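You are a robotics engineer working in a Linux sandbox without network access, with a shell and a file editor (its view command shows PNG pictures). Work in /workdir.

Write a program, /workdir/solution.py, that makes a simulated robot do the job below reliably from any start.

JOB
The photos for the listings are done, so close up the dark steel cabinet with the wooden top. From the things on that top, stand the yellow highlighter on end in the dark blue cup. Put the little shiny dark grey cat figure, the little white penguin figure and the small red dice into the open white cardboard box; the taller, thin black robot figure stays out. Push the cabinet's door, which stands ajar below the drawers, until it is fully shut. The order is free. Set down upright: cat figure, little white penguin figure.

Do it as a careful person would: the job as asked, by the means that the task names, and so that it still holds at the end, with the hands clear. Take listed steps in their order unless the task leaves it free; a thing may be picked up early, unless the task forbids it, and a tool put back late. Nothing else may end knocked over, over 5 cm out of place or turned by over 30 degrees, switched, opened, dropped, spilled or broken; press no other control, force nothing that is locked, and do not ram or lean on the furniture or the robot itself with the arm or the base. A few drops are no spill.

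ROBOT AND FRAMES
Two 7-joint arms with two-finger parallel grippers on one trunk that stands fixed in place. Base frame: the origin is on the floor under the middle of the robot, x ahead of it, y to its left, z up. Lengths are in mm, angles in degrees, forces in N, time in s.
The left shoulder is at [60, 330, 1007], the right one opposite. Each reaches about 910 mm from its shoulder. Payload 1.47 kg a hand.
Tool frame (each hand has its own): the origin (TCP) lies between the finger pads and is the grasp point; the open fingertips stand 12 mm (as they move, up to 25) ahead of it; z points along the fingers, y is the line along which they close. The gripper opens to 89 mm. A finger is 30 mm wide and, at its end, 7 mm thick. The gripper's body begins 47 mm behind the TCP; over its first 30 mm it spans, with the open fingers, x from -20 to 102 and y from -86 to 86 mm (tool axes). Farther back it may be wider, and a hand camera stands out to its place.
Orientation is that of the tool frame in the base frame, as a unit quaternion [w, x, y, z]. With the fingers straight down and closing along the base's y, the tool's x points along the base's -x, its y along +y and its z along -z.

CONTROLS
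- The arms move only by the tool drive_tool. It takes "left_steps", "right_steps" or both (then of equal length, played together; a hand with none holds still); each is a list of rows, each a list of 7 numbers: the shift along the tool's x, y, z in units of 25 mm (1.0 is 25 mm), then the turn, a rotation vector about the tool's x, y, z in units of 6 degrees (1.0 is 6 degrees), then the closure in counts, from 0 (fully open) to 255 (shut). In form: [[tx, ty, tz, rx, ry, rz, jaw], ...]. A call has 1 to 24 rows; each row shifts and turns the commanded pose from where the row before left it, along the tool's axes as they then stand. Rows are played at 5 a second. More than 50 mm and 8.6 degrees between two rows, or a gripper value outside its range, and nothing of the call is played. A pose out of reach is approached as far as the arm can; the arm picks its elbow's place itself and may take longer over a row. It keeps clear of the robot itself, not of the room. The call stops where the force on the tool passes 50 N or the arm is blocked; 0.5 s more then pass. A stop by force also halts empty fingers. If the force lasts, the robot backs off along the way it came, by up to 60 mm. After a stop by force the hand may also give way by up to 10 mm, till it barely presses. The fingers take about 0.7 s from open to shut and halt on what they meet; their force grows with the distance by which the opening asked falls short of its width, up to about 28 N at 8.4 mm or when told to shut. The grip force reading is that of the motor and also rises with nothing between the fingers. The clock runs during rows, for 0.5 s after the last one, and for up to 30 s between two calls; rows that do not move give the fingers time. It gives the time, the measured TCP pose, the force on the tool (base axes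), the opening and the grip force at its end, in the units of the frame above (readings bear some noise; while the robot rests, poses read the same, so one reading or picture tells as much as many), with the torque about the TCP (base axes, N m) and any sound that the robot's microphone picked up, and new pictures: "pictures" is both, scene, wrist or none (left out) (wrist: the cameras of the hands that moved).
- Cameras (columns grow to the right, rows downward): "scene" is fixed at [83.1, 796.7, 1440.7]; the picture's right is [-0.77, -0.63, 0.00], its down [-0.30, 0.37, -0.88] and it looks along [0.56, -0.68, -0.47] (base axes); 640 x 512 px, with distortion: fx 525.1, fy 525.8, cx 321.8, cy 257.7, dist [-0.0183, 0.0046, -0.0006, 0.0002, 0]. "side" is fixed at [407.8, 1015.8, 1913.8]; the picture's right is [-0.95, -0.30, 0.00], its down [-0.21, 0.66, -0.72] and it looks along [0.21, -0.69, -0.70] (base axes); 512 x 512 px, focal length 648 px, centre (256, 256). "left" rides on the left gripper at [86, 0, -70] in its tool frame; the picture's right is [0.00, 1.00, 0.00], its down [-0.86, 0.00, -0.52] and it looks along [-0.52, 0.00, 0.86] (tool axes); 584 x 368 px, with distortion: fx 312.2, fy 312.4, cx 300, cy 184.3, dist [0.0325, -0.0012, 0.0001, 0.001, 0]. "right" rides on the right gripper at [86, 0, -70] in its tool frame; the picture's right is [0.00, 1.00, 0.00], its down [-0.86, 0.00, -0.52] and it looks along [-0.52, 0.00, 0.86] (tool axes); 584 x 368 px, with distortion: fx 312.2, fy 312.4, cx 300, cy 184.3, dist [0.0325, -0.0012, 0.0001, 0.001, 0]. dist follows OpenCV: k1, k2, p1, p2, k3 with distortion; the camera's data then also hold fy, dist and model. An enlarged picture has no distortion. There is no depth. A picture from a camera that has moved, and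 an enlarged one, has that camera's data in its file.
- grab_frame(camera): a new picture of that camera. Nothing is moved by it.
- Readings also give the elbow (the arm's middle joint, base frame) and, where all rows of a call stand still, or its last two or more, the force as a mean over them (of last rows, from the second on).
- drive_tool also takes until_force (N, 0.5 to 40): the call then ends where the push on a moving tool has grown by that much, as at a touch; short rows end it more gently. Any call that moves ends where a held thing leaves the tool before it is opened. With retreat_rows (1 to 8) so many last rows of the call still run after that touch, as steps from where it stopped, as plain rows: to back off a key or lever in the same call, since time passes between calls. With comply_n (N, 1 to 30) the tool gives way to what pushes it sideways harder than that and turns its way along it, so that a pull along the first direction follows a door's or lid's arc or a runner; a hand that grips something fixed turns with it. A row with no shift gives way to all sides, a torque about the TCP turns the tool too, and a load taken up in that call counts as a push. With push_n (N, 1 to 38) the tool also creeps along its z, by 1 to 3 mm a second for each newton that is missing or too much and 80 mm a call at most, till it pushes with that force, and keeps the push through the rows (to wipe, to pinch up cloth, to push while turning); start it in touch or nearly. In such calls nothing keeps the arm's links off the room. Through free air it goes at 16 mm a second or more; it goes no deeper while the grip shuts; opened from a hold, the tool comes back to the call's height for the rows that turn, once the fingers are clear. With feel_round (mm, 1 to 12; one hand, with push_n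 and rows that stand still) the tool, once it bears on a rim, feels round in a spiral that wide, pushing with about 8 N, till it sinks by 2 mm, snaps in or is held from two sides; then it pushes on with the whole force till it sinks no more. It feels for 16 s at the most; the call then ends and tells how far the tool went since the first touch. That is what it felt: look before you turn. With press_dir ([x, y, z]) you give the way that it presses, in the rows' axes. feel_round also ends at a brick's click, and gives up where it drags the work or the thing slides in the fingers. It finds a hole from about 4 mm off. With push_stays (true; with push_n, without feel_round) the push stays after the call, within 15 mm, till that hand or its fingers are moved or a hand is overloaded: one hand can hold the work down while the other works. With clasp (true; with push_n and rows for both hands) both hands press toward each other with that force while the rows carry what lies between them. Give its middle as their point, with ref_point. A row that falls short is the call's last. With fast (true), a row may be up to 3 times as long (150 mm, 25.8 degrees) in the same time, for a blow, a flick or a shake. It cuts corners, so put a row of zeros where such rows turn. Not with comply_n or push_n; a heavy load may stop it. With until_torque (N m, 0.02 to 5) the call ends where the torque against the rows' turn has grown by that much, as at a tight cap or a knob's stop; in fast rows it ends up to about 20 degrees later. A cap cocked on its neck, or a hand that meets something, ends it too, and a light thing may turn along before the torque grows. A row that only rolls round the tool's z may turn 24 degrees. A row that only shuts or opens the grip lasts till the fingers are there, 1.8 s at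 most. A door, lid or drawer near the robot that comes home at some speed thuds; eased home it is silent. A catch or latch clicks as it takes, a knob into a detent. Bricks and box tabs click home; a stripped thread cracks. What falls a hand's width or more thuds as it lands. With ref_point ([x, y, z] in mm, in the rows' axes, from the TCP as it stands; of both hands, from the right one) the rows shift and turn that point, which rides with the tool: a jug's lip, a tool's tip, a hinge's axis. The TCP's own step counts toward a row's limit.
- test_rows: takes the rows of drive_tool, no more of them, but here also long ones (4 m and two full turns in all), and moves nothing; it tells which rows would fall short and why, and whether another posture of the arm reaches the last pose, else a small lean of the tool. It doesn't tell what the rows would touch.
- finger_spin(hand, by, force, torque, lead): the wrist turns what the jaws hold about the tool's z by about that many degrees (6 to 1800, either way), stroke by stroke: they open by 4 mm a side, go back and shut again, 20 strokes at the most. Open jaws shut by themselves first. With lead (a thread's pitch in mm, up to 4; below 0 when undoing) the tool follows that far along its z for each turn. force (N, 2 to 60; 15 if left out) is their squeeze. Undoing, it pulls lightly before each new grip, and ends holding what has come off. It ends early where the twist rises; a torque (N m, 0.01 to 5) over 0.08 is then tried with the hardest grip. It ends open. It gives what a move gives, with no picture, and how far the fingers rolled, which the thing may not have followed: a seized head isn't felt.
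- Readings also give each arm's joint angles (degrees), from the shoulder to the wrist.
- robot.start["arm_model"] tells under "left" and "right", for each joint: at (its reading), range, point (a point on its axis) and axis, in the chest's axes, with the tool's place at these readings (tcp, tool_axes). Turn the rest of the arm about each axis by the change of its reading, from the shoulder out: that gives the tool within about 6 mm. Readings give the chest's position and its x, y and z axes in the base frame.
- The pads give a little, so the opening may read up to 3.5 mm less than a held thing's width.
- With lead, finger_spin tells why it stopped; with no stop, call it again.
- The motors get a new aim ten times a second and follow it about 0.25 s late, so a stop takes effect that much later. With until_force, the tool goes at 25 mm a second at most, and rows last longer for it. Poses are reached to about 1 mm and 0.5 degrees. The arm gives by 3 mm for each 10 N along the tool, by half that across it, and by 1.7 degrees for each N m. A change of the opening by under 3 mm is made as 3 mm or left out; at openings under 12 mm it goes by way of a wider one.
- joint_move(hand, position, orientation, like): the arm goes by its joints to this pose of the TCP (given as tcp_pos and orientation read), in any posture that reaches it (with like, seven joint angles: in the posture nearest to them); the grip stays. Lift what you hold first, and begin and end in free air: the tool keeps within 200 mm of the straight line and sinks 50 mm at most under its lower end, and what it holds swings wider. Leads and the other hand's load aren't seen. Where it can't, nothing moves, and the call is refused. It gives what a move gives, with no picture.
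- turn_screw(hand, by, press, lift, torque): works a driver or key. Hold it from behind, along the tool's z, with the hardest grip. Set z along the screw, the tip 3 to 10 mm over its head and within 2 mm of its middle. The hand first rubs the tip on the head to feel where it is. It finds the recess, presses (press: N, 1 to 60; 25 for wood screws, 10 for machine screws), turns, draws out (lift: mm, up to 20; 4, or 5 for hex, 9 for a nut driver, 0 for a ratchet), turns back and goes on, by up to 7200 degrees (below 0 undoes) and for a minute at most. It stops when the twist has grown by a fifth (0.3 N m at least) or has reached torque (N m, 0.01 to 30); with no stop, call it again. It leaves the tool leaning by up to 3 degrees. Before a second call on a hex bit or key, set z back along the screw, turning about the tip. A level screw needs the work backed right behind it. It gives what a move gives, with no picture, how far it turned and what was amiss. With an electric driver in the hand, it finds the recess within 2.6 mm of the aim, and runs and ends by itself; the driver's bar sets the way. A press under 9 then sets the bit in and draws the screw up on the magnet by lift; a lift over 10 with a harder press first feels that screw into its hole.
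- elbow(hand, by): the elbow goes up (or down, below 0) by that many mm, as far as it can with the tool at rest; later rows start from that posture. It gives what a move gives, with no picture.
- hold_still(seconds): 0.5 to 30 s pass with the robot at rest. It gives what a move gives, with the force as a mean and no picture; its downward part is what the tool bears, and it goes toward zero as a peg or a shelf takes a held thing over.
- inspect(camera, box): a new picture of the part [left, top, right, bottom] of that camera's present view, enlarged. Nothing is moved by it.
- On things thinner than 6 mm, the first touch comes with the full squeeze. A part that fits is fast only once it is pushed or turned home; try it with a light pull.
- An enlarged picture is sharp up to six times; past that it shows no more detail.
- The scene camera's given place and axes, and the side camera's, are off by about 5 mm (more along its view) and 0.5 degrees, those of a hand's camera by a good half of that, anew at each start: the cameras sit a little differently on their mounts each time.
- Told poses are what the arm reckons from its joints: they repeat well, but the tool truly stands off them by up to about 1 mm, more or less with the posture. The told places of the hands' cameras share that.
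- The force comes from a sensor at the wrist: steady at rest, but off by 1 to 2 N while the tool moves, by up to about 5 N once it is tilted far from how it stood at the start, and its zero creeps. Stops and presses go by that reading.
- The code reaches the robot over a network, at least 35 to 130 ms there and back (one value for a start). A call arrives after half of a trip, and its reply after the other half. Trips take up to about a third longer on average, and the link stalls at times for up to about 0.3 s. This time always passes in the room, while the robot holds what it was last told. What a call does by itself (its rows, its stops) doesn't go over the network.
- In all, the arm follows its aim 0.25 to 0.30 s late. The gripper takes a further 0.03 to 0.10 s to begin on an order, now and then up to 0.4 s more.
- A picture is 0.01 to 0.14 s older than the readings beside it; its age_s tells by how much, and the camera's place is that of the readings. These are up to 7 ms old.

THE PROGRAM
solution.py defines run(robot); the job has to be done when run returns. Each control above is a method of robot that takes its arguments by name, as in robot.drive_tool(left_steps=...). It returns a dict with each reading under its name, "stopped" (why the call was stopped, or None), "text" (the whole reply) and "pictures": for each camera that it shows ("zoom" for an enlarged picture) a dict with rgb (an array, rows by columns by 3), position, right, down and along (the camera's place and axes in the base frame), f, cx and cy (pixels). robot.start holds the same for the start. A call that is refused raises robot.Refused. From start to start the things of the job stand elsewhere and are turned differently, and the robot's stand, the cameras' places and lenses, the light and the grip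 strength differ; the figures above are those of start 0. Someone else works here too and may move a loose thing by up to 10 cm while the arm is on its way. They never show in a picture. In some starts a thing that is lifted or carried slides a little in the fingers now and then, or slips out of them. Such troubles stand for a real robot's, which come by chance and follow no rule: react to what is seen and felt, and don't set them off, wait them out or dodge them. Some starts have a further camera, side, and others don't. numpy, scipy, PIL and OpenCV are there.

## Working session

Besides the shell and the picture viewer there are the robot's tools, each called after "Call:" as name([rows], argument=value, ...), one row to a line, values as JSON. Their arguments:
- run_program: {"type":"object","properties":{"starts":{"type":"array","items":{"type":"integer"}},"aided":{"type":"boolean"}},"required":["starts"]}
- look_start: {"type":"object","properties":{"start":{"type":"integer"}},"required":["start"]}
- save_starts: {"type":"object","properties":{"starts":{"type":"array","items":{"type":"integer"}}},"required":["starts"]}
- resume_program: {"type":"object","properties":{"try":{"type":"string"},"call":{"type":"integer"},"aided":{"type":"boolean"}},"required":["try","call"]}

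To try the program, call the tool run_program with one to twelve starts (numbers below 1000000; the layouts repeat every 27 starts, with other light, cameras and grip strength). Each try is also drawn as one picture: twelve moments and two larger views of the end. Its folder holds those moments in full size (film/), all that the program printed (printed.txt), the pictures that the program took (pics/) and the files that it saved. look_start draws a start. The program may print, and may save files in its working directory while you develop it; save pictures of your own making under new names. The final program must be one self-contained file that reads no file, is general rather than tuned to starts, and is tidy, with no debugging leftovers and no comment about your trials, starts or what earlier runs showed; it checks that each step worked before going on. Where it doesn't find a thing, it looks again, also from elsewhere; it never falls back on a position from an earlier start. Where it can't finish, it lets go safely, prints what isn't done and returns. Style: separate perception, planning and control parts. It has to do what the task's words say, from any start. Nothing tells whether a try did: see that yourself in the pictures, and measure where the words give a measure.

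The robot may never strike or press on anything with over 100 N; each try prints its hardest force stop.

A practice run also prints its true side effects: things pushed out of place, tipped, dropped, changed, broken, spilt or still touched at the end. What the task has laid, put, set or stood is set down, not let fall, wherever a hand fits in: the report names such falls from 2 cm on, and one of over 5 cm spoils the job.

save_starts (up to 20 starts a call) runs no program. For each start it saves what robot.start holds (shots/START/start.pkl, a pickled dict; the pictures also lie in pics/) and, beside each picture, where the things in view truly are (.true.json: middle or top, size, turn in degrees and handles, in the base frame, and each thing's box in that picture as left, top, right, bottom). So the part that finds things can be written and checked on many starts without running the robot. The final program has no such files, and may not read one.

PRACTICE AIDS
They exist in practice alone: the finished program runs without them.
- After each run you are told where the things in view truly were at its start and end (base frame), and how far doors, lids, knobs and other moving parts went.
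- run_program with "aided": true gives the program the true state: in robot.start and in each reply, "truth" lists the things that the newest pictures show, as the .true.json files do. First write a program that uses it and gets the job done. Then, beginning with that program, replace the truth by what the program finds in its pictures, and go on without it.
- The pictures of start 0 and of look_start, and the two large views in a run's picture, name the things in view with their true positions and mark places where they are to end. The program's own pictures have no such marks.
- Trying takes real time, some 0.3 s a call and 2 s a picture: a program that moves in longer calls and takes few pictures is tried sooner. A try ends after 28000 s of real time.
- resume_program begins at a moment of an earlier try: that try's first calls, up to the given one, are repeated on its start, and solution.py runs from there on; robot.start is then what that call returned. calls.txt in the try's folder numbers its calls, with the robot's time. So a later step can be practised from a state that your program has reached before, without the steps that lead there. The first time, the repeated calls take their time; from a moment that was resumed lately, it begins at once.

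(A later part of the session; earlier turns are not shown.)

```bash
cd /workdir && cat src/50_job.py
```

```text
# ======================================================================================
# THE JOB
# ======================================================================================

class Drift(Setback):
    """A thing was seen somewhat off its expected place; its new pose is known."""


class Job:
    ORDER = (PEN, DICE, PENGUIN, CAT)
    MOST_ATTEMPTS = 6  # for each thing in each round
    GUARD = 8.0  # N: no descent goes on against more
    DOOR_LOOKOUTS = (((-110, -330, DOOR_TOP), 600, 10), ((-110, -400, DOOR_TOP), 450, 25))

    def __init__(self, robot):
        self.rig = Rig(robot)
        self.eyes = Eyes(self.rig)
        self.world, self.box_home, self.is_stale, self.door_is_shut = None, None, True, False

    # ---- Getting about.

    def go(self, hand, postures):
        """Bring the arm into the first of the postures that it finds a free way to. Returns its index."""
        rig, space = self.rig, Space(self.world, hand)
        for index in sorted({0, 1, len(postures) // 3, 2 * len(postures) // 3} & set(range(len(postures)))):
            path = free_path(space, rig.postures[hand], postures[index], rig.opening(hand), rig.loads[hand])
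            if path is not None:
                rig.run_through(hand, path)
                return index
        raise Setback(f"the {hand} arm finds no free way")

    def park(self, hand):
        if np.abs(self.rig.postures[hand] - PARKED[hand]).max() > 0.1:
            self.go(hand, [PARKED[hand]])

    def travel(self, hand, postures):
        """Like go, with the other arm out of the way and empty jaws shut."""
        self.park(other_hand(hand))
        self.rig.set_opening(hand, 0)
        return self.go(hand, postures)

    # ---- Looking.

    def look(self, hand, target, distance, slant, **aim):
        """Views of the target: one from the hand's camera, or none if the arm cannot get it there."""
        postures = viewpoints(Space(self.world.with_idle_arm_parked(hand), hand), target, distance, slant, **aim)
        if not len(postures):
            return []
        self.travel(hand, postures)
        return [self.eyes.view(hand)]

    def find_furniture(self):
        """Find the cabinet in the start's pictures, or else in more that are taken with the hands turned."""
        views = [self.eyes.view(*item) for item in self.rig.robot.start["pictures"].items()]
        for swing in (25, -50, 25):
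            self.world = world_from(views, self.rig.postures)
            if self.world:
                return
            for hand in HANDS:
                self.rig.reach(hand, [self.rig.pose(hand) @ turn("z", swing)])
            views = [self.eyes.view(camera) for camera in self.rig.cameras]
        raise Setback("the cabinet is nowhere to be seen")

    def scout(self):
        """The hand that is nearer to the middle of the top."""
        centre = apply(self.world.cabinet, SURFACE.mean(0))
        return min(HANDS, key=lambda hand: norm(SHOULDER[hand] - centre))

    def survey(self, thorough):
        """Look over the top and into the box and the cup, ever more closely, till nothing is missing."""
        world, hand, views = self.world, self.scout(), []
        for looks in survey_stages(world, thorough):
            for look in looks:
                views += self.look(hand, *look)
            world.cabinet = find_cabinet(views, world.cabinet).pose
            world.things = things_on_top(views, world)
            if BOX in world.things and set(world.missing()) & set(GOALS):
                self.look_into_box(hand)
            if CUP in world.things and PEN in world.missing():
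                self.look_into_cup(hand)
            if not world.missing():
                return

    def examine(self, name):
        """Look at a figure on the top closely, from two sides."""
        views, spot = [], middle(name, self.world.things[name])
        for slant, aside in ((12, -50), (35, 50)):
            views += self.look(self.scout(), spot, 200, slant, aside=aside, raised=9)
        pose = examined(name, views, self.world)
        if pose is None:
            raise Setback(f"the {name} is not where it was")
        self.world.things[name] = pose

    def look_into_box(self, hand):
        views, centre = [], self.world.things[BOX][:3, 3]
        for aside in (-50, 50):
            views += self.look(hand, centre, 250, 22, aside=aside, raised=9)
        check_box(views, self.world)

    def look_into_cup(self, hand):
        world, cup = self.world, self.world.things[CUP]
        world.forget(PEN)
        for slant, aside in ((5, 0), (28, 60), (28, -60), (20, 0)):
            for view in self.look(hand, cup[:3, 3] + CUP_HEIGHT * UP, 190, slant, aside=aside, raised=9):
                if shows_pen_in_cup(view, world):
                    world.things[PEN] = cup @ shift(z=CUP_FLOOR)
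                    return

    def find_container(self, hand, container):
        """Look for the cup or the box, with a thing in the hand, after it has been moved."""
        world, views = self.world, self.eyes.fixed_views()
        for distance in (260, 380):
            views += self.look(hand, world.things[container][:3, 3], distance, 30, raised=9)
            others = world.with_things({name: pose for name, pose in world.things.items() if name not in world.contents(container)})
            for fit in sightings(container, views, others)[:1]:
                world.things = {**others.things, container: fit.pose}
                if container == BOX and set(world.missing()) & set(GOALS):
                    self.look_into_box(hand)
                return

    # ---- Picking and placing.

    def check_grip(self, move):
        if not self.rig.holds_something(move.hand):
            raise Setback(f"the {move.name} is not in the hand")

    def descend(self, hand, way, stops, name):
        """Go down the way from stop to stop, looking each time whether the named thing is still there.

        Returns the way, shifted to where the thing was seen from the upper stops.
        """
        world = self.world
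        for stop in stops:
            self.rig.reach(hand, [way[stop]], pace=5, until_force=self.GUARD)
            before, seen = world.things[name], tracked(name, [self.eyes.view(hand)], world)
            is_high = stop >= len(way) - 2
            if seen is None or displacement(name, before, seen) > (25 if is_high else 9):
                raise Setback(f"the {name} is not where it was")
            if is_high:
                world.things[name] = seen
                if displacement(name, before, seen) > 7:
                    raise Drift(f"the {name} is a little off")
                way = moved(way, middle(name, seen) - middle(name, before))
        return way

    def pick(self, move):
        rig, hand, name = self.rig, move.hand, move.name
        take = select(move.takes, self.travel(hand, move.takes.high))
        way = take.way
        try:
            rig.set_opening(hand, take.opening)
            way = self.descend(hand, way, [4, 3, 2, 1], name)
            rig.reach(hand, way[:1], pace=4, until_force=self.GUARD)
            rig.set_opening(hand, 0)
            way = safe_lift(self.world, move, take, way)
            self.world.forget(name)
            self.world.held = name
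            rig.loads[hand] = placed(np.linalg.inv(move.grip), SHAPES[name].spheres)
        finally:
            rig.withdraw(hand, way)
        self.check_grip(move)

    def set_down(self, move, rests):
        """Set the held thing down at its goal, or at one of the rests on the top if any are given."""
        rig, world, hand, name = self.rig, self.world, move.hand, move.name
        puts = plan_puts(world, move, rig.opening(hand) + 9, rests)
        put = select(puts, self.travel(hand, puts.high))
        self.check_grip(move)
        way = put.way
        try:
            if rests:
                rig.reach(hand, way[:1:-1], pace=5, until_force=self.GUARD)
            else:
                way = self.descend(hand, way, [4, 3], GOALS[name])
            rig.follow(hand, [way[1]], pace=5, until_force=4)
            rig.touch(hand, moved(way[0], -1.5 * UP), force=4, pace=1.2)
            self.check_grip(move)
            rig.set_opening(hand, put.opening)
            rig.loads[hand] = world.held = None
            world.things[name] = moved(put.thing, (way[0] - put.way[0])[:3, 3])
        finally:
            rig.withdraw(hand, way)

    def place(self, move):
        """Set the held thing down as planned, or if that keeps failing on a free spot of the top."""
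        hand, name, has_moved = move.hand, move.name, False
        for attempt in range(7):
            try:
                if attempt > 4:
                    return self.set_down(move, upright_rests(self.world, name) + lying_rests(self.world, name))
                if has_moved:
                    self.find_container(hand, GOALS[name])
                return self.set_down(move, [] if move.rest is None else [move.rest])
            except Setback as setback:
                self.check_grip(move)
                has_moved = not isinstance(setback, Drift)
        raise Setback(f"there is no place for the {name}")

    def let_go(self):
        """Leave the hands empty. What one still holds is lowered till it rests on something."""
        rig = self.rig
        for hand in HANDS:
            above = rig.pose(hand)
            if rig.holds_something(hand) and rig.touch(hand, moved(above, (TOP - above[2, 3]) * UP), force=4, pace=3):
                rig.set_opening(hand, rig.opening(hand) + 14)
                rig.withdraw(hand, above[None])
            rig.loads[hand] = self.world.held = None

    def slide(self, slide):
        """Push a small thing along, or draw the box by a wall, and see where it has got to."""
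        rig, world, hand, name = self.rig, self.world, slide.hand, slide.name
        self.travel(hand, [slide.posture])
        rig.set_opening(hand, slide.opening)
        _, end, start, above = self.descend(hand, slide.way[::-1], [3], name)
        things = world.slid(name, slide.travel).things
        if name == BOX and self.box_home is None:
            self.box_home = world.things[BOX][:3, 3]
        world.forget(name)
        self.is_stale = True
        try:
            rig.reach(hand, [start], pace=4, until_force=self.GUARD)
            rig.set_opening(hand, 0)
            rig.reach(hand, [end], pace=4, until_force=1.5 * self.GUARD)
        finally:
            rig.set_opening(hand, slide.opening)
            rig.follow(hand, [moved(rig.pose(hand), (above - start)[:3, 3])], pace=11)
        if name == BOX:
            world.things, self.is_stale = things, False
            self.look_into_box(hand)

    def box_is_away(self):
        """Whether the box has been drawn from its place, and not been seen back there."""
        return self.box_home is not None and (BOX in self.world.missing() or norm(self.world.things[BOX][:3, 3] - self.box_home) > 32)

    def put_box_back(self):
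        for _ in range(3):
            try:
                if self.box_is_away() and BOX in self.world.missing():
                    self.survey(thorough=True)
                if self.box_is_away() and BOX in self.world.things and (slide := plan_haul_to(self.world, self.box_home)):
                    self.slide(slide)
            except Setback as setback:
                print(f"Looking again, since {setback}")
                self.world.forget(BOX)

    def advance(self, name, thorough):
        """Bring the thing one move nearer to its goal, and look at the outcome. Returns whether there is a way on."""
        world, goal = self.world, GOALS[name]
        if self.is_stale or {name, goal} & set(world.missing()):
            self.survey(thorough)
            self.is_stale = False
        if {name, goal} & set(world.missing()) or world.is_stowed(name):
            return False
        if name in FIGURES and name not in world.contents(BOX):
            self.examine(name)
        if move := plan_move(world, name) or plan_fetch(world, name):
            self.pick(move)
            self.place(move)
            if name in world.contents(goal):
                (self.look_into_cup if goal == CUP else self.look_into_box)(move.hand)
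        elif slide := plan_slide(world, name):
            self.slide(slide)
        else:
            print(f"No hand can bring the {name} into the {goal} from where it is")
            return False
        return True

    def stow(self, name, thorough):
        for _ in range(self.MOST_ATTEMPTS):
            try:
                if self.world.is_stowed(name) or not self.advance(name, thorough):
                    return
            except Drift:
                continue
            except Setback as setback:
                print(f"Looking again, since {setback}")
                self.let_go()
                self.world.forget(name)
                self.is_stale = True

    # ---- The door.

    def look_at_door(self):
        """The angle at which the door is seen to stand ajar, or None."""
        views = []
        for spot, distance, slant in self.DOOR_LOOKOUTS:
            views += self.look(self.scout(), apply(self.world.cabinet, spot), distance, slant)
        return find_door_angle(views, self.world.cabinet)

    def push_door(self):
        """Push the door till it stops. Returns whether it latched, or stopped flush with the cabinet's front."""
        rig, pushes, inward = self.rig, door_pushes(self.world), self.world.cabinet[:3, 0]
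        if not pushes:
            raise Setback("no hand reaches the door")
        hand = pushes[0].hand
        pushes = [push for push in pushes if push.hand == hand]
        push = pushes[self.travel(hand, [push.posture for push in pushes])]
        heard_before = len(rig.sounds)
        try:
            rig.reach(hand, push.descent, pace=5, slack=12, until_force=15)
            try:
                rig.reach(hand, push.swing[:-1], pace=5, slack=12, until_force=25)
                stopped = rig.follow(hand, [push.swing[-1], moved(push.swing[-1], 15 * inward)], pace=2, until_force=12)
                gap = (push.swing[-1] - rig.pose(hand))[:3, 3] @ inward
            finally:
                rig.follow(hand, [push.swing[2], push.descent[-1]], pace=20)
        finally:
            rig.withdraw(hand, np.array(push.descent[::-1]))
        return any("click" in sound for sound in rig.sounds[heard_before:]) or (stopped and abs(gap) < 8)

    def shut_door(self):
        world = self.world
        for _ in range(4):
            try:
                world.door_angle = self.look_at_door() or max(world.door_angle, 8.0)
                if self.push_door():
                    world.door_angle = 0.0
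                    self.door_is_shut = self.look_at_door() is None
                if self.door_is_shut:
                    return
            except Setback as setback:
                print(f"Trying the door again, since {setback}")

    # ---- All of it.

    def work(self):
        self.find_furniture()
        for thorough in (False, True, True):
            self.is_stale = True
            for name in self.ORDER:
                self.stow(name, thorough)
            self.put_box_back()
        self.shut_door()
        for hand in HANDS:
            self.park(hand)

    def undone(self):
        left = [f"the {name} is not in the {goal} as asked" for name, goal in GOALS.items()
                if not (self.world and self.world.is_stowed(name))]
        return left + ["the box is not back in its place"] * self.box_is_away() + ["the door is not shut"] * (not self.door_is_shut)


def run(robot):
    job = Job(robot)
    try:
        job.work()
    except Setback as setback:
        print(f"Stopped, since {setback}")
    print("Not done: " + "; ".join(job.undone()) if job.undone() else "All done.")
```

```bash
cd /workdir && cat src/10_models.py src/20_world.py
```

```text
"""Clear the cabinet's top into the cup and the box, and push the cabinet's door shut.

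Parts: models (sizes of the furniture, the things and the robot), perception (pictures to poses),
planning (grasps, set-downs and free paths), control (robot calls) and the job itself.
Lengths are in mm, poses are 4x4 matrices in the base frame, joint angles are in radians.
"""
from collections import namedtuple
from copy import copy
from itertools import islice, product

import cv2
import numpy as np
from scipy.optimize import minimize
from scipy.sparse.csgraph import dijkstra
from scipy.spatial.transform import Rotation

# ======================================================================================
# MODELS
# ======================================================================================

HANDS = ("left", "right")
UP = np.array([0.0, 0.0, 1.0])


class Setback(Exception):
    """A step did not work out; the job looks again and plans anew."""


def shift(x=0.0, y=0.0, z=0.0):
    """Translation(s) as pose matrices; the arguments broadcast."""
    xyz = np.stack(np.broadcast_arrays(x, y, z), -1)
    pose = np.tile(np.eye(4), xyz.shape[:-1] + (1, 1))
    pose[..., :3, 3] = xyz
    return pose


def turn(axis, degrees):
    """Rotation(s) about the axis 'x', 'y' or 'z' as pose matrices."""
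    angle = np.radians(degrees)
    i, j = {"x": (1, 2), "y": (2, 0), "z": (0, 1)}[axis]
    pose = np.tile(np.eye(4), np.shape(angle) + (1, 1))
    pose[..., i, i] = pose[..., j, j] = np.cos(angle)
    pose[..., j, i], pose[..., i, j] = np.sin(angle), -np.sin(angle)
    return pose


def leaning(tilt):
    """Tool pointing down and leaning toward +x by `tilt` degrees, its camera on the +x side."""
    return turn("y", -np.asarray(tilt, float)) @ turn("x", 180)


def apply(pose, points):
    return np.asarray(points, float) @ pose[:3, :3].T + pose[:3, 3]


def moved(pose, offset):
    pose = pose.copy()
    pose[..., :3, 3] += offset
    return pose


def heading(vector):
    return np.degrees(np.arctan2(vector[..., 1], vector[..., 0]))


def norm(vectors):
    return np.linalg.norm(vectors, axis=-1)


def grid(*axes):
    """All combinations of the axes' values, one flat array per axis."""
    return [a.ravel() for a in np.meshgrid(*axes, indexing="ij")]


def beads(start, end, radius, gap):
    """A row of spheres (x, y, z, radius) at most `gap` apart."""
    count = int(np.ceil(norm(np.subtract(end, start)) / gap)) + 1
    return np.c_[np.linspace(start, end, count), np.full(count, radius)]


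def placed(pose, spheres):
    return np.c_[apply(pose, spheres[:, :3]), spheres[:, 3]]


def cuboid(low, high, step=np.inf):
    """Points that span a block: its corners, and more in between if they would lie over `step` apart."""
    return np.c_[tuple(grid(*(np.linspace(a, b, 2 + int((b - a) / step)) for a, b in zip(low, high))))]


def lathe(*rings, sides=12):
    """Points that span a round body about z, from its (height, radius) rings."""
    angles = np.linspace(0, 2 * np.pi, sides, endpoint=False)
    return np.concatenate([np.c_[radius * np.cos(angles), radius * np.sin(angles), np.full(sides, z)] for z, radius in rings])


# ---- Furniture, in the cabinet's frame: origin under the door's hinge, x inward, y to the left.
TOP, TOP_THICKNESS = 930.0, 28.0
TOP_FRONT, TOP_BACK, TOP_RIGHT, TOP_LEFT = -3.0, 455.0, -305.0, 695.0
DOOR_WIDTH, DOOR_THICKNESS, DOOR_BOTTOM, DOOR_TOP = 627.0, 20.0, 165.0, 600.0
CARCASS = ((-5, -1300, 0), (TOP_BACK, 700, TOP))
DRAWER_HANDLES = ((-38, -325, 640), (0, -105, 850))
FIXTURES = (
    DRAWER_HANDLES,
    ((-66, -1000, 920), (TOP_BACK, TOP_RIGHT + 2, 1610)),   # light tent
    ((TOP_BACK, -1500, 0), (600, 1500, 2500)),              # wall
    ((412, -65, TOP), (TOP_BACK, 25, 1105)),                # socket, plug and hanging cord
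    ((-38, 200, 640), (0, 445, 850)),                       # drawer handles of the left neighbour
    ((-38, 35, 300), (0, 75, 490)),                         # its door handle
    ((-150, -1300, 600), (0, -630, 900)),                   # open drawers of the right neighbour
    ((-900, -1500, 0), (0, -700, 720)),                     # boxes on the floor
)
UNSEEN_CLUTTER = ((TOP_FRONT, TOP_RIGHT, TOP), (TOP_BACK, TOP_LEFT, TOP + 125))
CORD = ((445, -28), (405, -45), (365, -78), (335, -118), (316, -160), (325, -198), (341, -235), (346, -275), (341, -303))
SURFACE = cuboid((TOP_FRONT, TOP_RIGHT, TOP), (TOP_BACK, TOP_LEFT, TOP), 50)
FRONT_EDGE = cuboid((TOP_FRONT, TOP_RIGHT, TOP - TOP_THICKNESS), (TOP_FRONT, TOP_LEFT, TOP), 50)
WALL = cuboid((TOP_BACK, TOP_RIGHT, TOP), (TOP_BACK, TOP_LEFT, TOP + 300), 100)
WIRING = [np.r_[cuboid((*a, TOP), (*a, TOP + 8)), cuboid((*b, TOP), (*b, TOP + 8))] for a, b in zip(CORD, CORD[1:])]
WIRING += [cuboid((425, -65, 1015), (TOP_BACK, 25, 1105)), cuboid((430, -35, TOP), (450, -10, 1015))]

# ---- Things. Their frames have z along their axis and the origin at their foot.
CAT, PENGUIN, DICE, PEN = "cat figure", "penguin figure", "dice", "highlighter"
CUP, BOX, ROBOT_FIGURE = "cup", "box", "robot figure"
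FIGURES = (CAT, PENGUIN)
GOALS = {PEN: CUP, DICE: BOX, PENGUIN: BOX, CAT: BOX}
BOX_HALF, BOX_HEIGHT, BOX_WALL, BOX_FLOOR = (85.0, 60.0), 60.0, 2.5, 3.0
CUP_FOOT_RADIUS, CUP_RIM_RADIUS, CUP_HEIGHT, CUP_WALL, CUP_FLOOR = 35.0, 40.0, 110.0, 3.5, 4.0
PEN_CAP = 29.5

# Length along the axis, height of the axis when lying, jaw opening to take it and to let it go, heights on
# the axis where it is pinched when standing and when lying, and spheres that stand in for it as an obstacle.
Shape = namedtuple("Shape", "length lying_height take_opening release_opening standing_holds lying_holds spheres")
SHAPES = {
    CAT: Shape(50, 9.0, 46, 24, (36, 41), (37.5, 16),
               np.array([(0, 0, 10, 12.0), (0, 0, 24, 9), (0, 0, 40, 11)])),
    PENGUIN: Shape(39, 8.5, 46, 28, (14, 34), (34, 14),
                   np.array([(0, 0, 11, 12.5), (0, 0, 20, 10), (0, 0, 31, 9)])),
    DICE: Shape(19, 9.5, 46, 28, (), (), np.array([(0, 0, 9.5, 14.0)])),
    PEN: Shape(99, 7.5, 42, 26, (), (78, 62, 46, 14),
               np.r_[beads((0, 0, 9), (0, 0, 24), 12, 8), beads((0, 0, 34), (0, 0, 92), 7.5, 8)]),
    ROBOT_FIGURE: Shape(75, 8.0, 0, 0, (), (), beads((0, 0, 12), (0, 0, 62), 19, 17)),
}


# How things look: convex parts by the tint that they show. The first tint is the most telling one.
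BOX_RIM = cuboid((-BOX_HALF[0], -BOX_HALF[1], BOX_HEIGHT), (*BOX_HALF, BOX_HEIGHT))
BOX_CORNERS = np.array([(1, 1, 0), (1, -1, 0), (-1, -1, 0), (-1, 1, 0)]) * (*np.subtract(BOX_HALF, BOX_WALL), 0) + BOX_FLOOR * UP
BOX_CREASES = [np.array([corner, end]) for corner, neighbour in zip(BOX_CORNERS, np.roll(BOX_CORNERS, 1, 0))
               for end in (neighbour, corner + BOX_HEIGHT * UP)]
BOX_SPHERES = np.concatenate([beads(corner + z * UP, neighbour + z * UP, BOX_WALL, 12)
                              for corner, neighbour in zip(BOX_CORNERS, np.roll(BOX_CORNERS, 1, 0)) for z in (6, 50)])
CUP_RIM = lathe((CUP_HEIGHT, CUP_RIM_RADIUS), sides=24)
LOOKS = {
    CAT: {"speck": [lathe((0, 10), (3, 10)), lathe((3, 5), (8, 8), (13, 9.3), (18, 8), (22, 4.5)), lathe((22, 5.5), (33, 4.5)),
                    lathe((33, 4), (36, 6.6), (41, 6.8), (49, 3.5))]},
    PENGUIN: {"speck": [lathe((0, 6.5), (7, 10), (13, 11), (21, 9.5), (26, 5)), lathe((26, 5), (30, 7.5), (35, 7.2), (39, 3))]},
    DICE: {"red": [cuboid((-9.2, -9.2, 0), (9.2, 9.2, 18.8))]},
    PEN: {"yellow": [lathe((PEN_CAP, 7.8), (100, 7.8))], "speck": [lathe((-1, 8.5), (PEN_CAP, 8.5))]},
    ROBOT_FIGURE: {"speck": [cuboid((-6, -10, 0), (6, 10, 35)), cuboid((-6, -15, 35), (6, 15, 62)), lathe((62, 6), (75, 6))]},
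    CUP: {"blue": [CUP_RIM], "plain": [np.r_[CUP_RIM, lathe((0, CUP_FOOT_RADIUS), sides=24)]]},
    BOX: {"plain": [np.r_[BOX_RIM, BOX_RIM * (1, 1, 0)]],
          "ridge": [np.r_[side, side - BOX_WALL * np.sign(side) * (1, 1, 0)]
                    for side in (BOX_RIM[BOX_RIM[:, axis] * sign > 0] for axis, sign in product((0, 1), (1, -1)))]},
}
FIGURE_LIGHT = {CAT: 0.0, PENGUIN: 0.45}  # logarithm of their brightness beside the wood's


def is_upright(pose):
    return pose[2, 2] > 0.9


def lying_pose(name, x, y, direction, floor=TOP):
    """Pose of a thing that lies with its middle at (x, y) and its top end toward `direction`."""
    shape = SHAPES[name]
    return shift(x, y, floor + shape.lying_height) @ turn("z", direction) @ turn("y", 90) @ shift(z=-shape.length / 2)


def middle(name, pose):
    return apply(pose, (0, 0, SHAPES[name].length / 2)) if name in SHAPES else pose[:3, 3]


def displacement(name, before, after):
    """How far the thing's corners or ends have moved between two poses."""
    marks = BOX_RIM if name == BOX else np.outer((0, SHAPES[name].length if name in SHAPES else 0), UP)
    return norm(apply(before, marks)[:, None] - apply(after, marks)).min(1).max()


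# ---- Robot: stand, joint chain (modified DH: twist sign, length, offset) and link shapes.
STAND = (((-135, -465, 690), (175, 465, 740)), ((-100, -100, 0), (100, 100, 690)), ((-140, -35, 740), (-70, 35, 1900)))
SHOULDER = {"left": np.array([60.0, 330.0, 1007.0]), "right": np.array([60.0, -330.0, 1007.0])}
CHAIN = ((0, 0, 0), (-1, 0, 0), (1, 0, 293), (1, 52.5, 0), (1, 77.5, 342.5), (1, 0, 0), (-1, 76, 97))
FLANGE_TO_TCP, MOST_WRIST_DISTANCE = 149.8, 643.0
JOINT_LOW = np.radians([-168, -60, -168, 25, -168, -70, -168])
JOINT_HIGH = np.radians([168, 108, 168, 145, 168, 160, 168])
READING_SIGN = {"left": np.array([-1, 1, -1, -1, -1, 1, -1]), "right": np.array([1, 1, 1, -1, 1, 1, 1])}
READING_ZERO = np.array([0, 0, 0, 180.0, 0, 0, 0])
LINKS = (  # link, capsule ends and radius for the right arm; the left arm is its mirror image
    (0, (0, 0, -200), (0, 0, 0), 50), (0, (0, 0, 0), (0, 80, 0), 50),
    (1, (0, 0, 80), (0, -60, 80), 50), (1, (0, -60, 80), (0, -150, 0), 50),
    (2, (0, 0, -140), (20, 0, -10), 50), (2, (52.5, 0, 0), (52.5, -78, 0), 47),
    (3, (0, 0, 78), (77.5, -80, 74), 47), (3, (77.5, -80, 74), (77.5, -90, 0), 48),
    (4, (0, 0, -230), (0, 0, -150), 43), (4, (0, 0, -150), (0, 52, -60), 39), (4, (0, 52, -60), (0, 52, 0), 41),
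    (5, (0, 0, -30), (0, 0, 30), 42), (5, (0, 0, 0), (76, 0, 0), 42),
)
PARKED = {"left": np.radians([75, -55, 0, 45, 0, 100, 0.0]), "right": np.radians([-70, -55, 0, 45, 0, 100, 0.0])}
PAD_HALF_WIDTH, PAD_LENGTH, PAD_THICKNESS, FULL_OPENING = 16.0, 40.0, 7.0, 89.0
CAMERA_PLACE, CAMERA_TILT = np.array([86.0, 0.0, -70.0]), 31.2


def other_hand(hand):
    return HANDS[1 - HANDS.index(hand)]


def link_spheres(hand):
    """The link that carries each sphere of the arm, and the spheres in their links' frames."""
    rows = [(link, beads(a, b, radius, 40)) for link, a, b, radius in LINKS]
    owner = np.concatenate([np.full(len(s), link) for link, s in rows])
    spheres = np.concatenate([s for _, s in rows])
    if hand == "left":
        spheres[np.arange(len(owner)), np.where(owner % 2, 2, 1)] *= -1
    return owner, spheres


ARMS = {hand: link_spheres(hand) for hand in HANDS}


def fingertip(opening):
    """How far the fingertips stand ahead of the TCP."""
    return 25.3 - 55 + np.sqrt(55 ** 2 - (opening / 2 - 9) ** 2)


def finger_looks(opening):
    """Convex parts that make up the fingers' outline: pads and backs."""
    tip, half = fingertip(opening), opening / 2 + 1.6 * (opening > 1)
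    finger = [cuboid((-13.9, half - 0.5, tip - 30), (13.9, half + 5.95, tip - 0.5)),
              cuboid((-5, half + 2, tip - 30), (5, half + 13.35, tip - 9))]
    return finger + [part * (1, -1, 1) for part in finger]


def both_fingers(spheres):
    return np.r_[spheres, spheres * (1, -1, 1, 1)]


def pad_spheres(opening):
    tip, y = fingertip(opening), opening / 2 + PAD_THICKNESS / 2
    rows = [beads((x, y, tip - 3.5), (x, y, tip - PAD_LENGTH + 3.5), 3.5, 6) for x in np.linspace(-12.5, 12.5, 5)]
    return both_fingers(np.concatenate(rows))


def closing_spheres(opening):
    """Spheres that fill the room which the pads sweep as they shut."""
    tip, y = fingertip(opening), opening / 2 - 5
    return np.concatenate([beads((x, -y, tip - z), (x, y, tip - z), 5, 8) for x, z in product((-10, 10), (5, 20))])


def housing_spheres(opening):
    """Close-fitting spheres for all of the gripper but its pads."""
    tip, half = fingertip(opening), opening / 2
    joint = np.array([0, half + 11, tip - 45])
    corner = (0, np.interp(opening, (0, 19, 54, 89), (47, 55, 69, 80)), np.interp(opening, (0, 19, 54, 89), (-42, -44, -53, -65)))
    finger = [beads((x, half + 9.5, tip - 13), (x, half + 9.5, tip - 40), 4.5, 7) for x in (-4, 4)]
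    finger += [beads(joint + (x, 0, 0), (x, 22, -52), 6, 8) for x in (-9, 0, 9)]
    finger += [beads(joint, corner, 7.5, 8), beads(corner, (0, 45, -78), 7.5, 9)]
    body = []
    for z, back, front in ((-56, -11, 20), (-69, -13, 21), (-83, -15, 22), (-98, -18, 23)):
        outline = [(back, -42, z), (back, 42, z), (front, 42, z), (front, -42, z)]
        body += [beads(a, b, 10, 14)[1:] for a, b in zip(outline, outline[1:] + outline[:1])]
    body += [beads((4, -28, -56), (4, 28, -56), 10, 14), beads((0, -20, -122), (0, 20, -122), 35, 14)]
    body += [beads((0, 0, -155), (0, 0, -250), 41, 24), [(0, 42, -160, 13)]]
    body += [beads((x, -13, z), (x, 13, z), 5, 9) for x, z in product((-51, -38), (-85, -99, -114))]
    body += [beads((35, 0, -120), (83, 0, -90), 7, 9), [(90.5, 0, -82, 20)]]
    return np.concatenate([both_fingers(np.concatenate(finger))] + body)


def gripper_spheres(opening):
    return np.r_[pad_spheres(opening), housing_spheres(opening)]


def hull_spheres(opening):
    """A few generous spheres that enclose the whole gripper."""
    tip, half = fingertip(opening), opening / 2
    finger = [(x, half + 5, tip - z, 14) for x, z in product((-8, 8), (9, 26))]
    finger += [(0, half + 11, tip - 48, 22), (0, 44 + 0.3 * opening, -45 - 0.2 * opening, 21),
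               (4, 32, -72, 36), (2, 22, -115, 41)]
    body = [(4, 0, -72, 36), (-42, 0, -99, 29), (60, 0, -105, 20), (90.5, 0, -82, 22),
            (0, 5, -160, 50), (0, 0, -205, 45), (0, 0, -250, 44)]
    return np.r_[both_fingers(np.array(finger)), body]


class World:
    """What the robot believes: the cabinet's frame, the door's angle, the resting things' poses, its own postures."""

    def __init__(self, cabinet, postures):
        self.cabinet, self.door_angle, self.things, self.postures = cabinet, 0.0, {}, postures
        self.held = None

    def on_top(self, point):
        x, y, _ = apply(np.linalg.inv(self.cabinet), point)
        return TOP_FRONT < x < TOP_BACK and TOP_RIGHT < y < TOP_LEFT

    def is_within(self, container, points):
        """Whether the points lie over the floor of the box or the cup."""
        if container not in self.things:
            return np.zeros(np.shape(points)[:-1], bool)
        local = apply(np.linalg.inv(self.things[container]), points)[..., :2]
        return np.all(np.abs(local) < BOX_HALF, -1) if container == BOX else norm(local) < CUP_RIM_RADIUS

    def contents(self, container):
        return [name for name in GOALS if name in self.things and self.is_within(container, middle(name, self.things[name]))]

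    def floor_under(self, name):
        return TOP + BOX_FLOOR * (name in self.contents(BOX))

    def is_stowed(self, name):
        return name in self.contents(GOALS[name]) and (name not in FIGURES or is_upright(self.things[name]))

    def missing(self):
        return [name for name in LOOKS if name not in self.things and name != self.held]

    def with_contents(self, name):
        return [name] + (self.contents(name) if name in (BOX, CUP) else [])

    def forget(self, name):
        """Give up the belief in a thing's place, and in that of all it holds."""
        for gone in self.with_contents(name):
            self.things.pop(gone, None)

    def slid(self, name, travel):
        """The world as it would be with the thing, and all it holds, moved along."""
        return self.with_things({**self.things, **{rider: moved(self.things[rider], travel) for rider in self.with_contents(name)}})

    def with_things(self, things):
        world = copy(self)
        world.things = dict(things)
        return world

    def with_idle_arm_parked(self, busy):
        world = copy(self)
        world.postures = {hand: q if hand == busy else PARKED[hand] for hand, q in self.postures.items()}
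        return world
```

```bash
cd /workdir && cat src/24_views.py src/28_eyes.py && cat t65.py && cat t64.py && cat lg.py ed.py
```

```text
# ======================================================================================
# PERCEPTION
# ======================================================================================

# ---- Pictures, and what their pixels say.

def ramp(value, against, in_favour):
    """Evidence that runs from -1 to +1."""
    return np.clip(2 * (value - against) / (in_favour - against) - 1, -1, 1).astype(np.float32)


def morph(image, operation, size):
    size = 2 * int(size / 2) + 1
    return cv2.morphologyEx(image, operation, np.ones((size, size), np.uint8))


def slopes(image):
    return cv2.Sobel(image, -1, 1, 0, scale=1 / 8), cv2.Sobel(image, -1, 0, 1, scale=1 / 8)


def tracer(mask):
    """Weights (xx, xy, yy) that sum up the edges of a view along the mask's outline."""
    x, y = slopes(cv2.GaussianBlur(mask.astype(np.float32), (0, 0), 0.9))
    return cv2.merge([x * x, 2 * x * y, y * y]) / (np.hypot(x, y)[..., None] + 1e-6)


class View:
    """A picture freed from distortion, with its camera. Its tints are maps of evidence for kinds of surface."""

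    def __init__(self, picture):
        self.position = np.array(picture["position"], float)
        self.axes = np.array([picture[key] for key in ("right", "down", "along")])
        self.focus = np.array([picture["f"], picture.get("fy", picture["f"])])
        self.centre = np.array([picture["cx"], picture["cy"]])
        self.scale = picture["f"] / max(self.position[2] - TOP, 60)  # pixels to the mm, at the most, on the top
        lens = np.eye(3)
        lens[[0, 1], [0, 1]], lens[:2, 2] = self.focus, self.centre
        self.size = np.array(picture["rgb"].shape[1::-1])
        maps = cv2.initUndistortRectifyMap(lens, np.array(picture.get("dist", np.zeros(5))), None, lens,
                                           tuple(self.size.tolist()), cv2.CV_32FC1)
        self.rgb = cv2.remap(picture["rgb"].astype(np.float32), *maps, cv2.INTER_LINEAR, borderMode=cv2.BORDER_REPLICATE)
        self.clear = np.all([(m > 2) & (m < end - 3) for m, end in zip(maps, self.size)], 0)
        self.read_tints()

    def read_tints(self):
        """Colour ratios relative to the wood's; they hardly change with the light or in shadow."""
        logs = np.log(cv2.GaussianBlur(self.rgb, (0, 0), 0.8) + 6)
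        red, green, blue = logs.transpose(2, 0, 1)
        woody = (np.abs(red - green - 0.27) < 0.15) & (np.abs(red - blue - 0.8) < 0.3) & (red > 4.3)
        wood = np.median(logs[woody], 0) if woody.mean() > 0.02 else np.log([170, 130, 76], dtype=np.float32)
        red, green, blue = (logs - wood).transpose(2, 0, 1)
        bluish, greenish = blue - red, green - red
        self.light = (red + green + blue) / 3
        ground = morph(np.maximum(cv2.GaussianBlur(bluish, (0, 0), 2), -0.05), cv2.MORPH_OPEN, 36 * self.scale)
        black = np.minimum(ramp(morph(self.light, cv2.MORPH_BLACKHAT, 36 * self.scale), 0.7, 1.2), ramp(greenish, 0.4, 0.2))
        speck = np.maximum(ramp(bluish - ground, 0.15, 0.5), black)
        yellow = np.minimum(ramp(green - blue + 0.5 * np.minimum(green, 0), 0.2, 0.65), ramp(abs(greenish - 0.3), 0.5, 0.3))
        murk = np.minimum(ramp(self.light, -1.4, -1.9), 0)
        self.tints = {
            "wood": np.min([ramp(np.abs(bluish), 0.55, 0.35), ramp(greenish, 0.8, 0.5), ramp(self.light, -1.6, -1.2)], 0),
            "plain": np.maximum(np.minimum(ramp(bluish, 0.25, 0.55), ramp(blue - green, -0.35, -0.05)), murk),
            "speck": np.maximum(speck, np.minimum(yellow, 0)) * (1 + ramp(ground, 0.45, 0.3)) / 2,
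            "yellow": np.maximum(yellow, np.minimum(speck, 0)),
            "red": np.maximum(morph(ramp(greenish, -0.12, -0.45), cv2.MORPH_CLOSE, 4 * self.scale), np.minimum(speck, 0)),
            "pink": morph(ramp(greenish, 0.15, -0.1), cv2.MORPH_CLOSE, 4 * self.scale),
            "blue": np.maximum(ramp(blue - green, 0.55, 0.85), murk),
            "green": ramp(green - blue + wood[1] - wood[2], 0.3, 0.6),
            "ridge": 2 + 2 * ramp(morph(blue, cv2.MORPH_TOPHAT, 5 * self.scale + 4), 0.04, 0.3),
        }

    def project(self, points):
        """Pixels of those points that lie in front of the camera."""
        local = (points - self.position) @ self.axes.T
        local = local[local[:, 2] > 20]
        return local[:, :2] / local[:, 2:] * self.focus + self.centre

    def point_at(self, pixel, height):
        ray = np.append((pixel - self.centre) / self.focus, 1) @ self.axes
        return self.position + ray * (height - self.position[2]) / ray[2]

    def hide(self, spheres):
        """Disregard the pixels that the spheres cover."""
        mask = np.zeros(self.size[::-1], np.uint8)
        depth = (spheres[:, :3] - self.position) @ self.axes[2]
        spheres, depth = spheres[depth > spheres[:, 3] + 20], depth[depth > spheres[:, 3] + 20]
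        radii = self.focus[0] * (spheres[:, 3] + 1) * norm(spheres[:, :3] - self.position) / depth ** 2
        for (u, v), radius in zip(self.project(spheres[:, :3]), radii):
            cv2.circle(mask, (int(u), int(v)), int(radius) + 2, 1, -1)
        self.clear &= mask == 0

    def outline(self, parts):
        """The window of the picture that convex parts lie in, and their mask in it."""
        hulls = [pixels for pixels in map(self.project, parts) if len(pixels)]
        every = np.concatenate(hulls) if hulls else np.zeros((1, 2))
        low = np.clip(every.min(0) - 3, 0, self.size - 1).astype(int)
        high = np.clip(every.max(0) + 5, low + 1, self.size).astype(int)
        mask = np.zeros((high - low)[::-1], np.uint8)
        for pixels in hulls:
            cv2.fillConvexPoly(mask, cv2.convexHull(((pixels - low) * 16).astype(np.int32)), 1, shift=4)
        return (slice(low[1], high[1]), slice(low[0], high[0])), mask

    def cover(self, pose, parts, margin=0.0):
        """Mask of the parts in the whole picture, grown or shrunk by about `margin` mm."""
        cover = np.zeros(self.size[::-1], np.uint8)
        window, cover[window] = self.outline([apply(pose, part) for part in parts])
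        scale = self.focus[0] / norm(apply(pose, parts[0].mean(0)) - self.position)
        return morph(cover, cv2.MORPH_DILATE if margin > 0 else cv2.MORPH_ERODE, 2 * abs(margin) * scale + 1) > 0

    def roughness(self, within):
        """Evidence for a body with crisp edges on the smooth floor of the box."""
        grey = cv2.GaussianBlur(np.sqrt(self.rgb.mean(2) + 4), (0, 0), 1.2)
        bends = np.sqrt(sum(cv2.Sobel(grey, -1, *order) ** 2 for order in ((2, 0), (1, 1), (1, 1), (0, 2))))
        bends = cv2.GaussianBlur(bends, (0, 0), 1.2)
        bends = np.where(within, bends / np.median(bends), 0)
        solid = morph(morph(bends, cv2.MORPH_CLOSE, 10 * self.scale), cv2.MORPH_OPEN, 6 * self.scale + 3)
        return ramp(solid, 1.5, 3.5)

    def edges(self):
        """Evidence for a crisp edge, as a quadratic form (xx, xy, yy) in the direction across it."""
        fine = cv2.GaussianBlur(np.sqrt(self.rgb + 4), (0, 0), 1.0)
        x, y = slopes(fine - cv2.GaussianBlur(fine, (0, 0), 4))
        form = np.dstack([(x * x).mean(2), (x * y).mean(2), (y * y).mean(2)])
        strength = form[..., :1] + form[..., 2:]
        return 4 * cv2.GaussianBlur(form / (strength + 0.08 ** 2 + 3 * np.median(strength)), (0, 0), 0.8) - np.float32([1.2, 0, 1.2])


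# ---- Keeping the world up to date.

FINGER_REACH, FINGER_DISTANCE = 20, 116.0  # pixels that the fingers may be off, and their distance from the camera
CAMERA_ADVANCES = np.arange(-8, 9.0)       # how far a hand's camera may sit ahead of its told place


def finger_votes(view, tool, opening):
    """How well the fingers' outline fits the picture, for each advance of the camera and each shift in pixels."""
    edges, reach, votes = view.edges(), FINGER_REACH, []
    for advance in CAMERA_ADVANCES:
        mask = view.cover(moved(tool, -advance * view.axes[2]), finger_looks(opening))
        top, left, right = rows.min() - 8, columns.min() - 8, columns.max() + 8
        around = edges[top - reach:top + 60 + reach, left - reach:right + reach]
        votes.append(cv2.matchTemplate(around, tracer(mask[top:top + 60, left:right]), cv2.TM_CCORR))
    return np.array(votes)


def camera_offset(votes, focus):
    """How far the camera sits off its told place, in its own axes. Small offsets are the more likely."""
    advance, row, column = grid(CAMERA_ADVANCES, *2 * [np.arange(FINGER_REACH, -FINGER_REACH - 1, -1)])
    offsets = np.c_[np.c_[column, row] / focus * (FINGER_DISTANCE - advance[:, None]), advance]
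    return offsets[np.argmax(votes.ravel() * np.exp(-norm(offsets / (13, 13, 26)) ** 2))]


class Eyes:
    """Takes the pictures. From the empty fingers in them, it learns how each hand's camera really sits."""

    def __init__(self, rig):
        self.rig, self.votes = rig, {}

    def view(self, camera, picture=None):
        rig, view = self.rig, View(picture or self.rig.picture(camera))
        if camera in HANDS and rig.opening(camera) < 70 and not rig.holds_something(camera):
            self.votes[camera] = self.votes.get(camera, 0) + finger_votes(view, rig.pose(camera), rig.opening(camera))
        if camera in self.votes:
            view.position += camera_offset(self.votes[camera], view.focus) @ view.axes
        view.hide(rig.body())
        return view

    def fixed_views(self):
        return [self.view(camera) for camera in self.rig.cameras if camera not in HANDS]


def world_from(views, postures):
    """The world with its cabinet and door but no things yet, or None if the cabinet does not show."""
    fit = find_cabinet(views)
    if fit is None or fit.match < 0.3:
        return None
    world = World(fit.pose, postures)
    world.door_angle = find_door_angle(views, fit.pose) or 0.0
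    return world


def things_on_top(views, world):
    """All things found anew, and those that the views say nothing against.

    The cup and the box keep their contents unless they have moved.
    """
    seen, inside = world.with_things({}), {container: world.contents(container) for container in (CUP, BOX)}
    loose = [name for name in LOOKS if name not in inside[CUP] + inside[BOX]]
    find_things(loose, views, seen)
    for name in set(loose) & set(world.things) - set(seen.things):
        pose = tracked(name, views, seen.with_things({**seen.things, name: world.things[name]}))
        if pose is not None:
            seen.things[name] = pose
    for container, contents in inside.items():
        if contents and container in seen.things and displacement(container, world.things[container], seen.things[container]) < 10:
            seen.things.update({name: world.things[name] for name in (container, *contents)})
    return seen.things


LEAST_MATCH = {BOX: 0.3, CUP: 0.15, PEN: -0.55, DICE: -0.7}  # sheen and shade may leave little of a thing's tint


def tracked(name, views, world):
    """The thing's pose as close views show it, or None if it is gone. It stays as it was if they cannot tell."""
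    believed = world.things[name]
    search = search_for(name, views, world, name in world.contents(BOX), traced=not is_upright(believed))
    if search.judge(believed).shown < 0.25:
        return believed
    fit = search.refine(believed, 4, 0.3 if name in GOALS else 0.1)
    return fit.pose if fit.shown > 0.1 and fit.match > LEAST_MATCH.get(name, -0.2) else None


def examined(name, views, world):
    """The figure's pose, standing or lying, as close views of its place show it, or None if it is gone."""
    boxed, believed = name in world.contents(BOX), world.things[name]
    search = search_for(name, views, world, boxed, traced=True)
    if search.judge(believed).shown < 0.25:
        return believed
    fit = resting_fit(search, name, middle(name, believed), world.floor_under(name))
    return fit.pose if fit.match > -0.1 and fit.filled > 0.5 else None


def check_box(views, world):
    """Bring the box and its contents up to date, and look in it for the things that are missing."""
    box = tracked(BOX, views, world)
    if box is None:
        world.forget(BOX)
        return
    world.things[BOX] = box
    for name in world.contents(BOX):
        world.things[name] = (examined if name in FIGURES else tracked)(name, views, world)
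        if world.things[name] is None:
            world.forget(name)
    find_things([name for name in world.missing() if name in GOALS], views, world, boxed=True)


def shows_pen_in_cup(view, world):
    mouth = view.cover(world.things[CUP], [CUP_RIM], -6) & view.clear
    scale = view.focus[0] / norm(world.things[CUP][:3, 3] + CUP_HEIGHT / 2 * UP - view.position)
    return np.sum(mouth & (view.tints["green"] > 0.3)) > 60 * scale ** 2


from lg import *
R=pickle.load(open('r0.pkl','rb'))+pickle.load(open('r1.pkl','rb'))
def evalu(pl,verbose=False):
    bad=0
    for key,call,fig,S in R:
        choices=[dict(filter(None,c)) for c in product(*[[None]+[(n,f) for f in S[n]] for n in FIGURES if n in fig or len(fig)==2 or True])]
        best=max(choices,key=pl)
        ok=set(best)==set(fig) and all(norm((middle(n,f.pose)-fig[n][0])[:2])<9 and is_upright(f.pose)==(fig[n][1]<30) for n,f in best.items())
        bad+=not ok
        if verbose and not ok:
            print(key[0][5:],call,{n[:3]:int(t) for n,(c,t) in fig.items()},' | '.join(f"{n[:3]}{'' if is_upright(f.pose) else '/L'}@{min(fig,key=lambda m:norm((middle(n,f.pose)-fig[m][0])[:2]))[:3]}{min(norm((middle(n,f.pose)-c)[:2]) for c,_ in fig.values()):.0f} s{f.score:.0f} m{f.match:.2f} f{f.filled:.2f} l{f.light:.1f}" for n in FIGURES for f in S[n]))
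    return bad
def apart(f):
    s=[middle(n,x.pose) for n,x in f.items()];return len(s)<2 or norm(s[0]-s[1])>16
print(len(R),'now',evalu(plausibility))
print('score',evalu(lambda f:sum(x.score for x in f.values()) if apart(f) else -1e9,True))
print('match',evalu(lambda f:sum(x.match for x in f.values()) if apart(f) else -1e9))
print('score*match',evalu(lambda f:sum(x.match*x.score for x in f.values()) if apart(f) else -1e9))
from lg import *
import sys,sol
# in-box figures found anew from each logged pair of views: scores and brightness for either name
out=[]
for d in [d for n in ('021','022','024') for d in sorted(glob.glob(f'runs/{n}_*'))][int(sys.argv[1])::2]:
    L=pickle.load(open(d+'/log.pkl','rb'));V=L['views'];last=None
    for a,b in zip(V,V[1:]):
        if not(a['tag']==b['tag']=='look_into_box') or a is last or BOX not in b['things']: continue
        last=b;w=wd(b);T=b['truth'];fig={n:(cen(T[n]),T[n].get('tilt',0)) for n in FIGURES if n in T and w.is_within(BOX,cen(T[n]))}
        if not fig: continue
        key=(d,tuple(np.round(np.concatenate([c for c,_ in fig.values()])/6)))
        if key in [o[0] for o in out]: continue
        for n in FIGURES: w.things.pop(n,None)
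        vs=[mk(a),mk(b)];bx=tracked(BOX,vs,w)
        if bx is None: continue
        w.things[BOX]=bx
        if DICE in T and w.is_within(BOX,cen(T[DICE])): w.things[DICE]=shift(*cen(T[DICE])[:2],TOP+3)@turn('z',T[DICE]['yaw'])
        out.append((key,b['call'],fig,{n:sightings(n,vs,w,True)[:2] for n in FIGURES}))
pickle.dump(out,open(f'r{sys.argv[1]}.pkl','wb'))
import pickle,glob,numpy as np,dev
from sol import *
np.set_printoptions(precision=1,suppress=True,linewidth=170)
TN = {'little cat figure': CAT, 'little penguin figure': PENGUIN, 'dice': DICE, 'highlighter': PEN, 'pen cup': CUP, 'brush cup': CUP, 'open white box': BOX, 'open box': BOX}
def log(n,s=''): return pickle.load(open(glob.glob(f'/workdir/runs/{int(n):03d}_start{s}'+('*' if s=='' else ''))[0]+'/log.pkl','rb'))
def tool(r,h):
    T=shift(*r[h+'_tcp_pos']);T[:3,:3]=Rotation.from_quat(np.roll(r[h+'_orientation'],-1)).as_matrix();return T
def tr(r): return {TN[t['name']]:t for t in r.get('truth') or () if t['name'] in TN}
def cen(t): return np.array(t.get('centre',t.get('top')),float)
def mk(e):
    v=View(e['picture']);v.position=e['position'].copy();v.hide(e['body']);return v
def wd(e):
    w=World(e['cabinet'],{});w.things=dict(e['things']);return w
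def post(r,h): return READING_ZERO+READING_SIGN[h]*np.array(r[h+'_joint angles'])
def trace(L,a,b,name,h='left'):
    for i in range(a,b):
        e=L['log'][i];r=e['reply'];T=tool(r,h);t=tr(r).get(name)
        print(i+1,e['control'][:5],len(e['args'].get(h+'_steps',[])),f"t{r['clock']:.1f} z{T[2,3]-TOP:.0f} w{r[h+'_gripper_width']} g{r[h+'_grip_force']}",np.array(r[h+'_wrist_force']),
              t and f"{apply(np.linalg.inv(T),cen(t))} z{cen(t)[2]-TOP:.0f} tilt{t.get('tilt')} yaw{t['yaw']:.0f}",(r.get('stopped') or '')[:50])
def crop(v,c,rad,size=250,img=None):
    u=v.project(np.array([c],float))[0];w=v.focus[0]*rad/norm(c-v.position)
    M=np.array([[size/2/w,0,size/2-u[0]*size/2/w],[0,size/2/w,size/2-u[1]*size/2/w]])
    return cv2.warpAffine(np.clip(v.rgb if img is None else img,0,255).astype(np.uint8),M,(size,size),flags=cv2.INTER_CUBIC)
def grey(ev): return np.dstack([(ev+1)*127]*3)
def ortho(v,c,zaxis,xaxis,S=7,W=44,H=50):
    a,b=np.meshgrid((np.arange(W*S)-W*S/2)/S,(H*S/2-np.arange(H*S))/S)
    P=c+a[...,None]*xaxis+b[...,None]*zaxis
    px=v.project(P.reshape(-1,3)).reshape(H*S,W*S,2).astype(np.float32)
    im=cv2.remap(v.rgb,px,None,cv2.INTER_CUBIC);im=(255*(np.clip(im,0,255)/np.percentile(im,99.5)).clip(0,1)**0.7).astype(np.uint8)
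    for k in range(-30,31,5):
        cv2.line(im,(0,int(H*S/2-k*S)),(12 if k%10==0 else 6,int(H*S/2-k*S)),(255,0,0));cv2.line(im,(int(W*S/2+k*S),0),(int(W*S/2+k*S),12 if k%10==0 else 6),(255,0,0))
    return im
def sub(f,a,b,n=1):
    f='/workdir/'+f;s=open(f).read();assert s.count(a)>=1,(f,a);open(f,'w').write(s.replace(a,b) if n==0 else s.replace(a,b,n))
def cut(f,a,b,new):
    """replace from the start of a up to (not including) b"""
    f='/workdir/'+f;s=open(f).read();i=s.index(a);j=s.index(b,i+1) if b else len(s);open(f,'w').write(s[:i]+new+s[j:])
```

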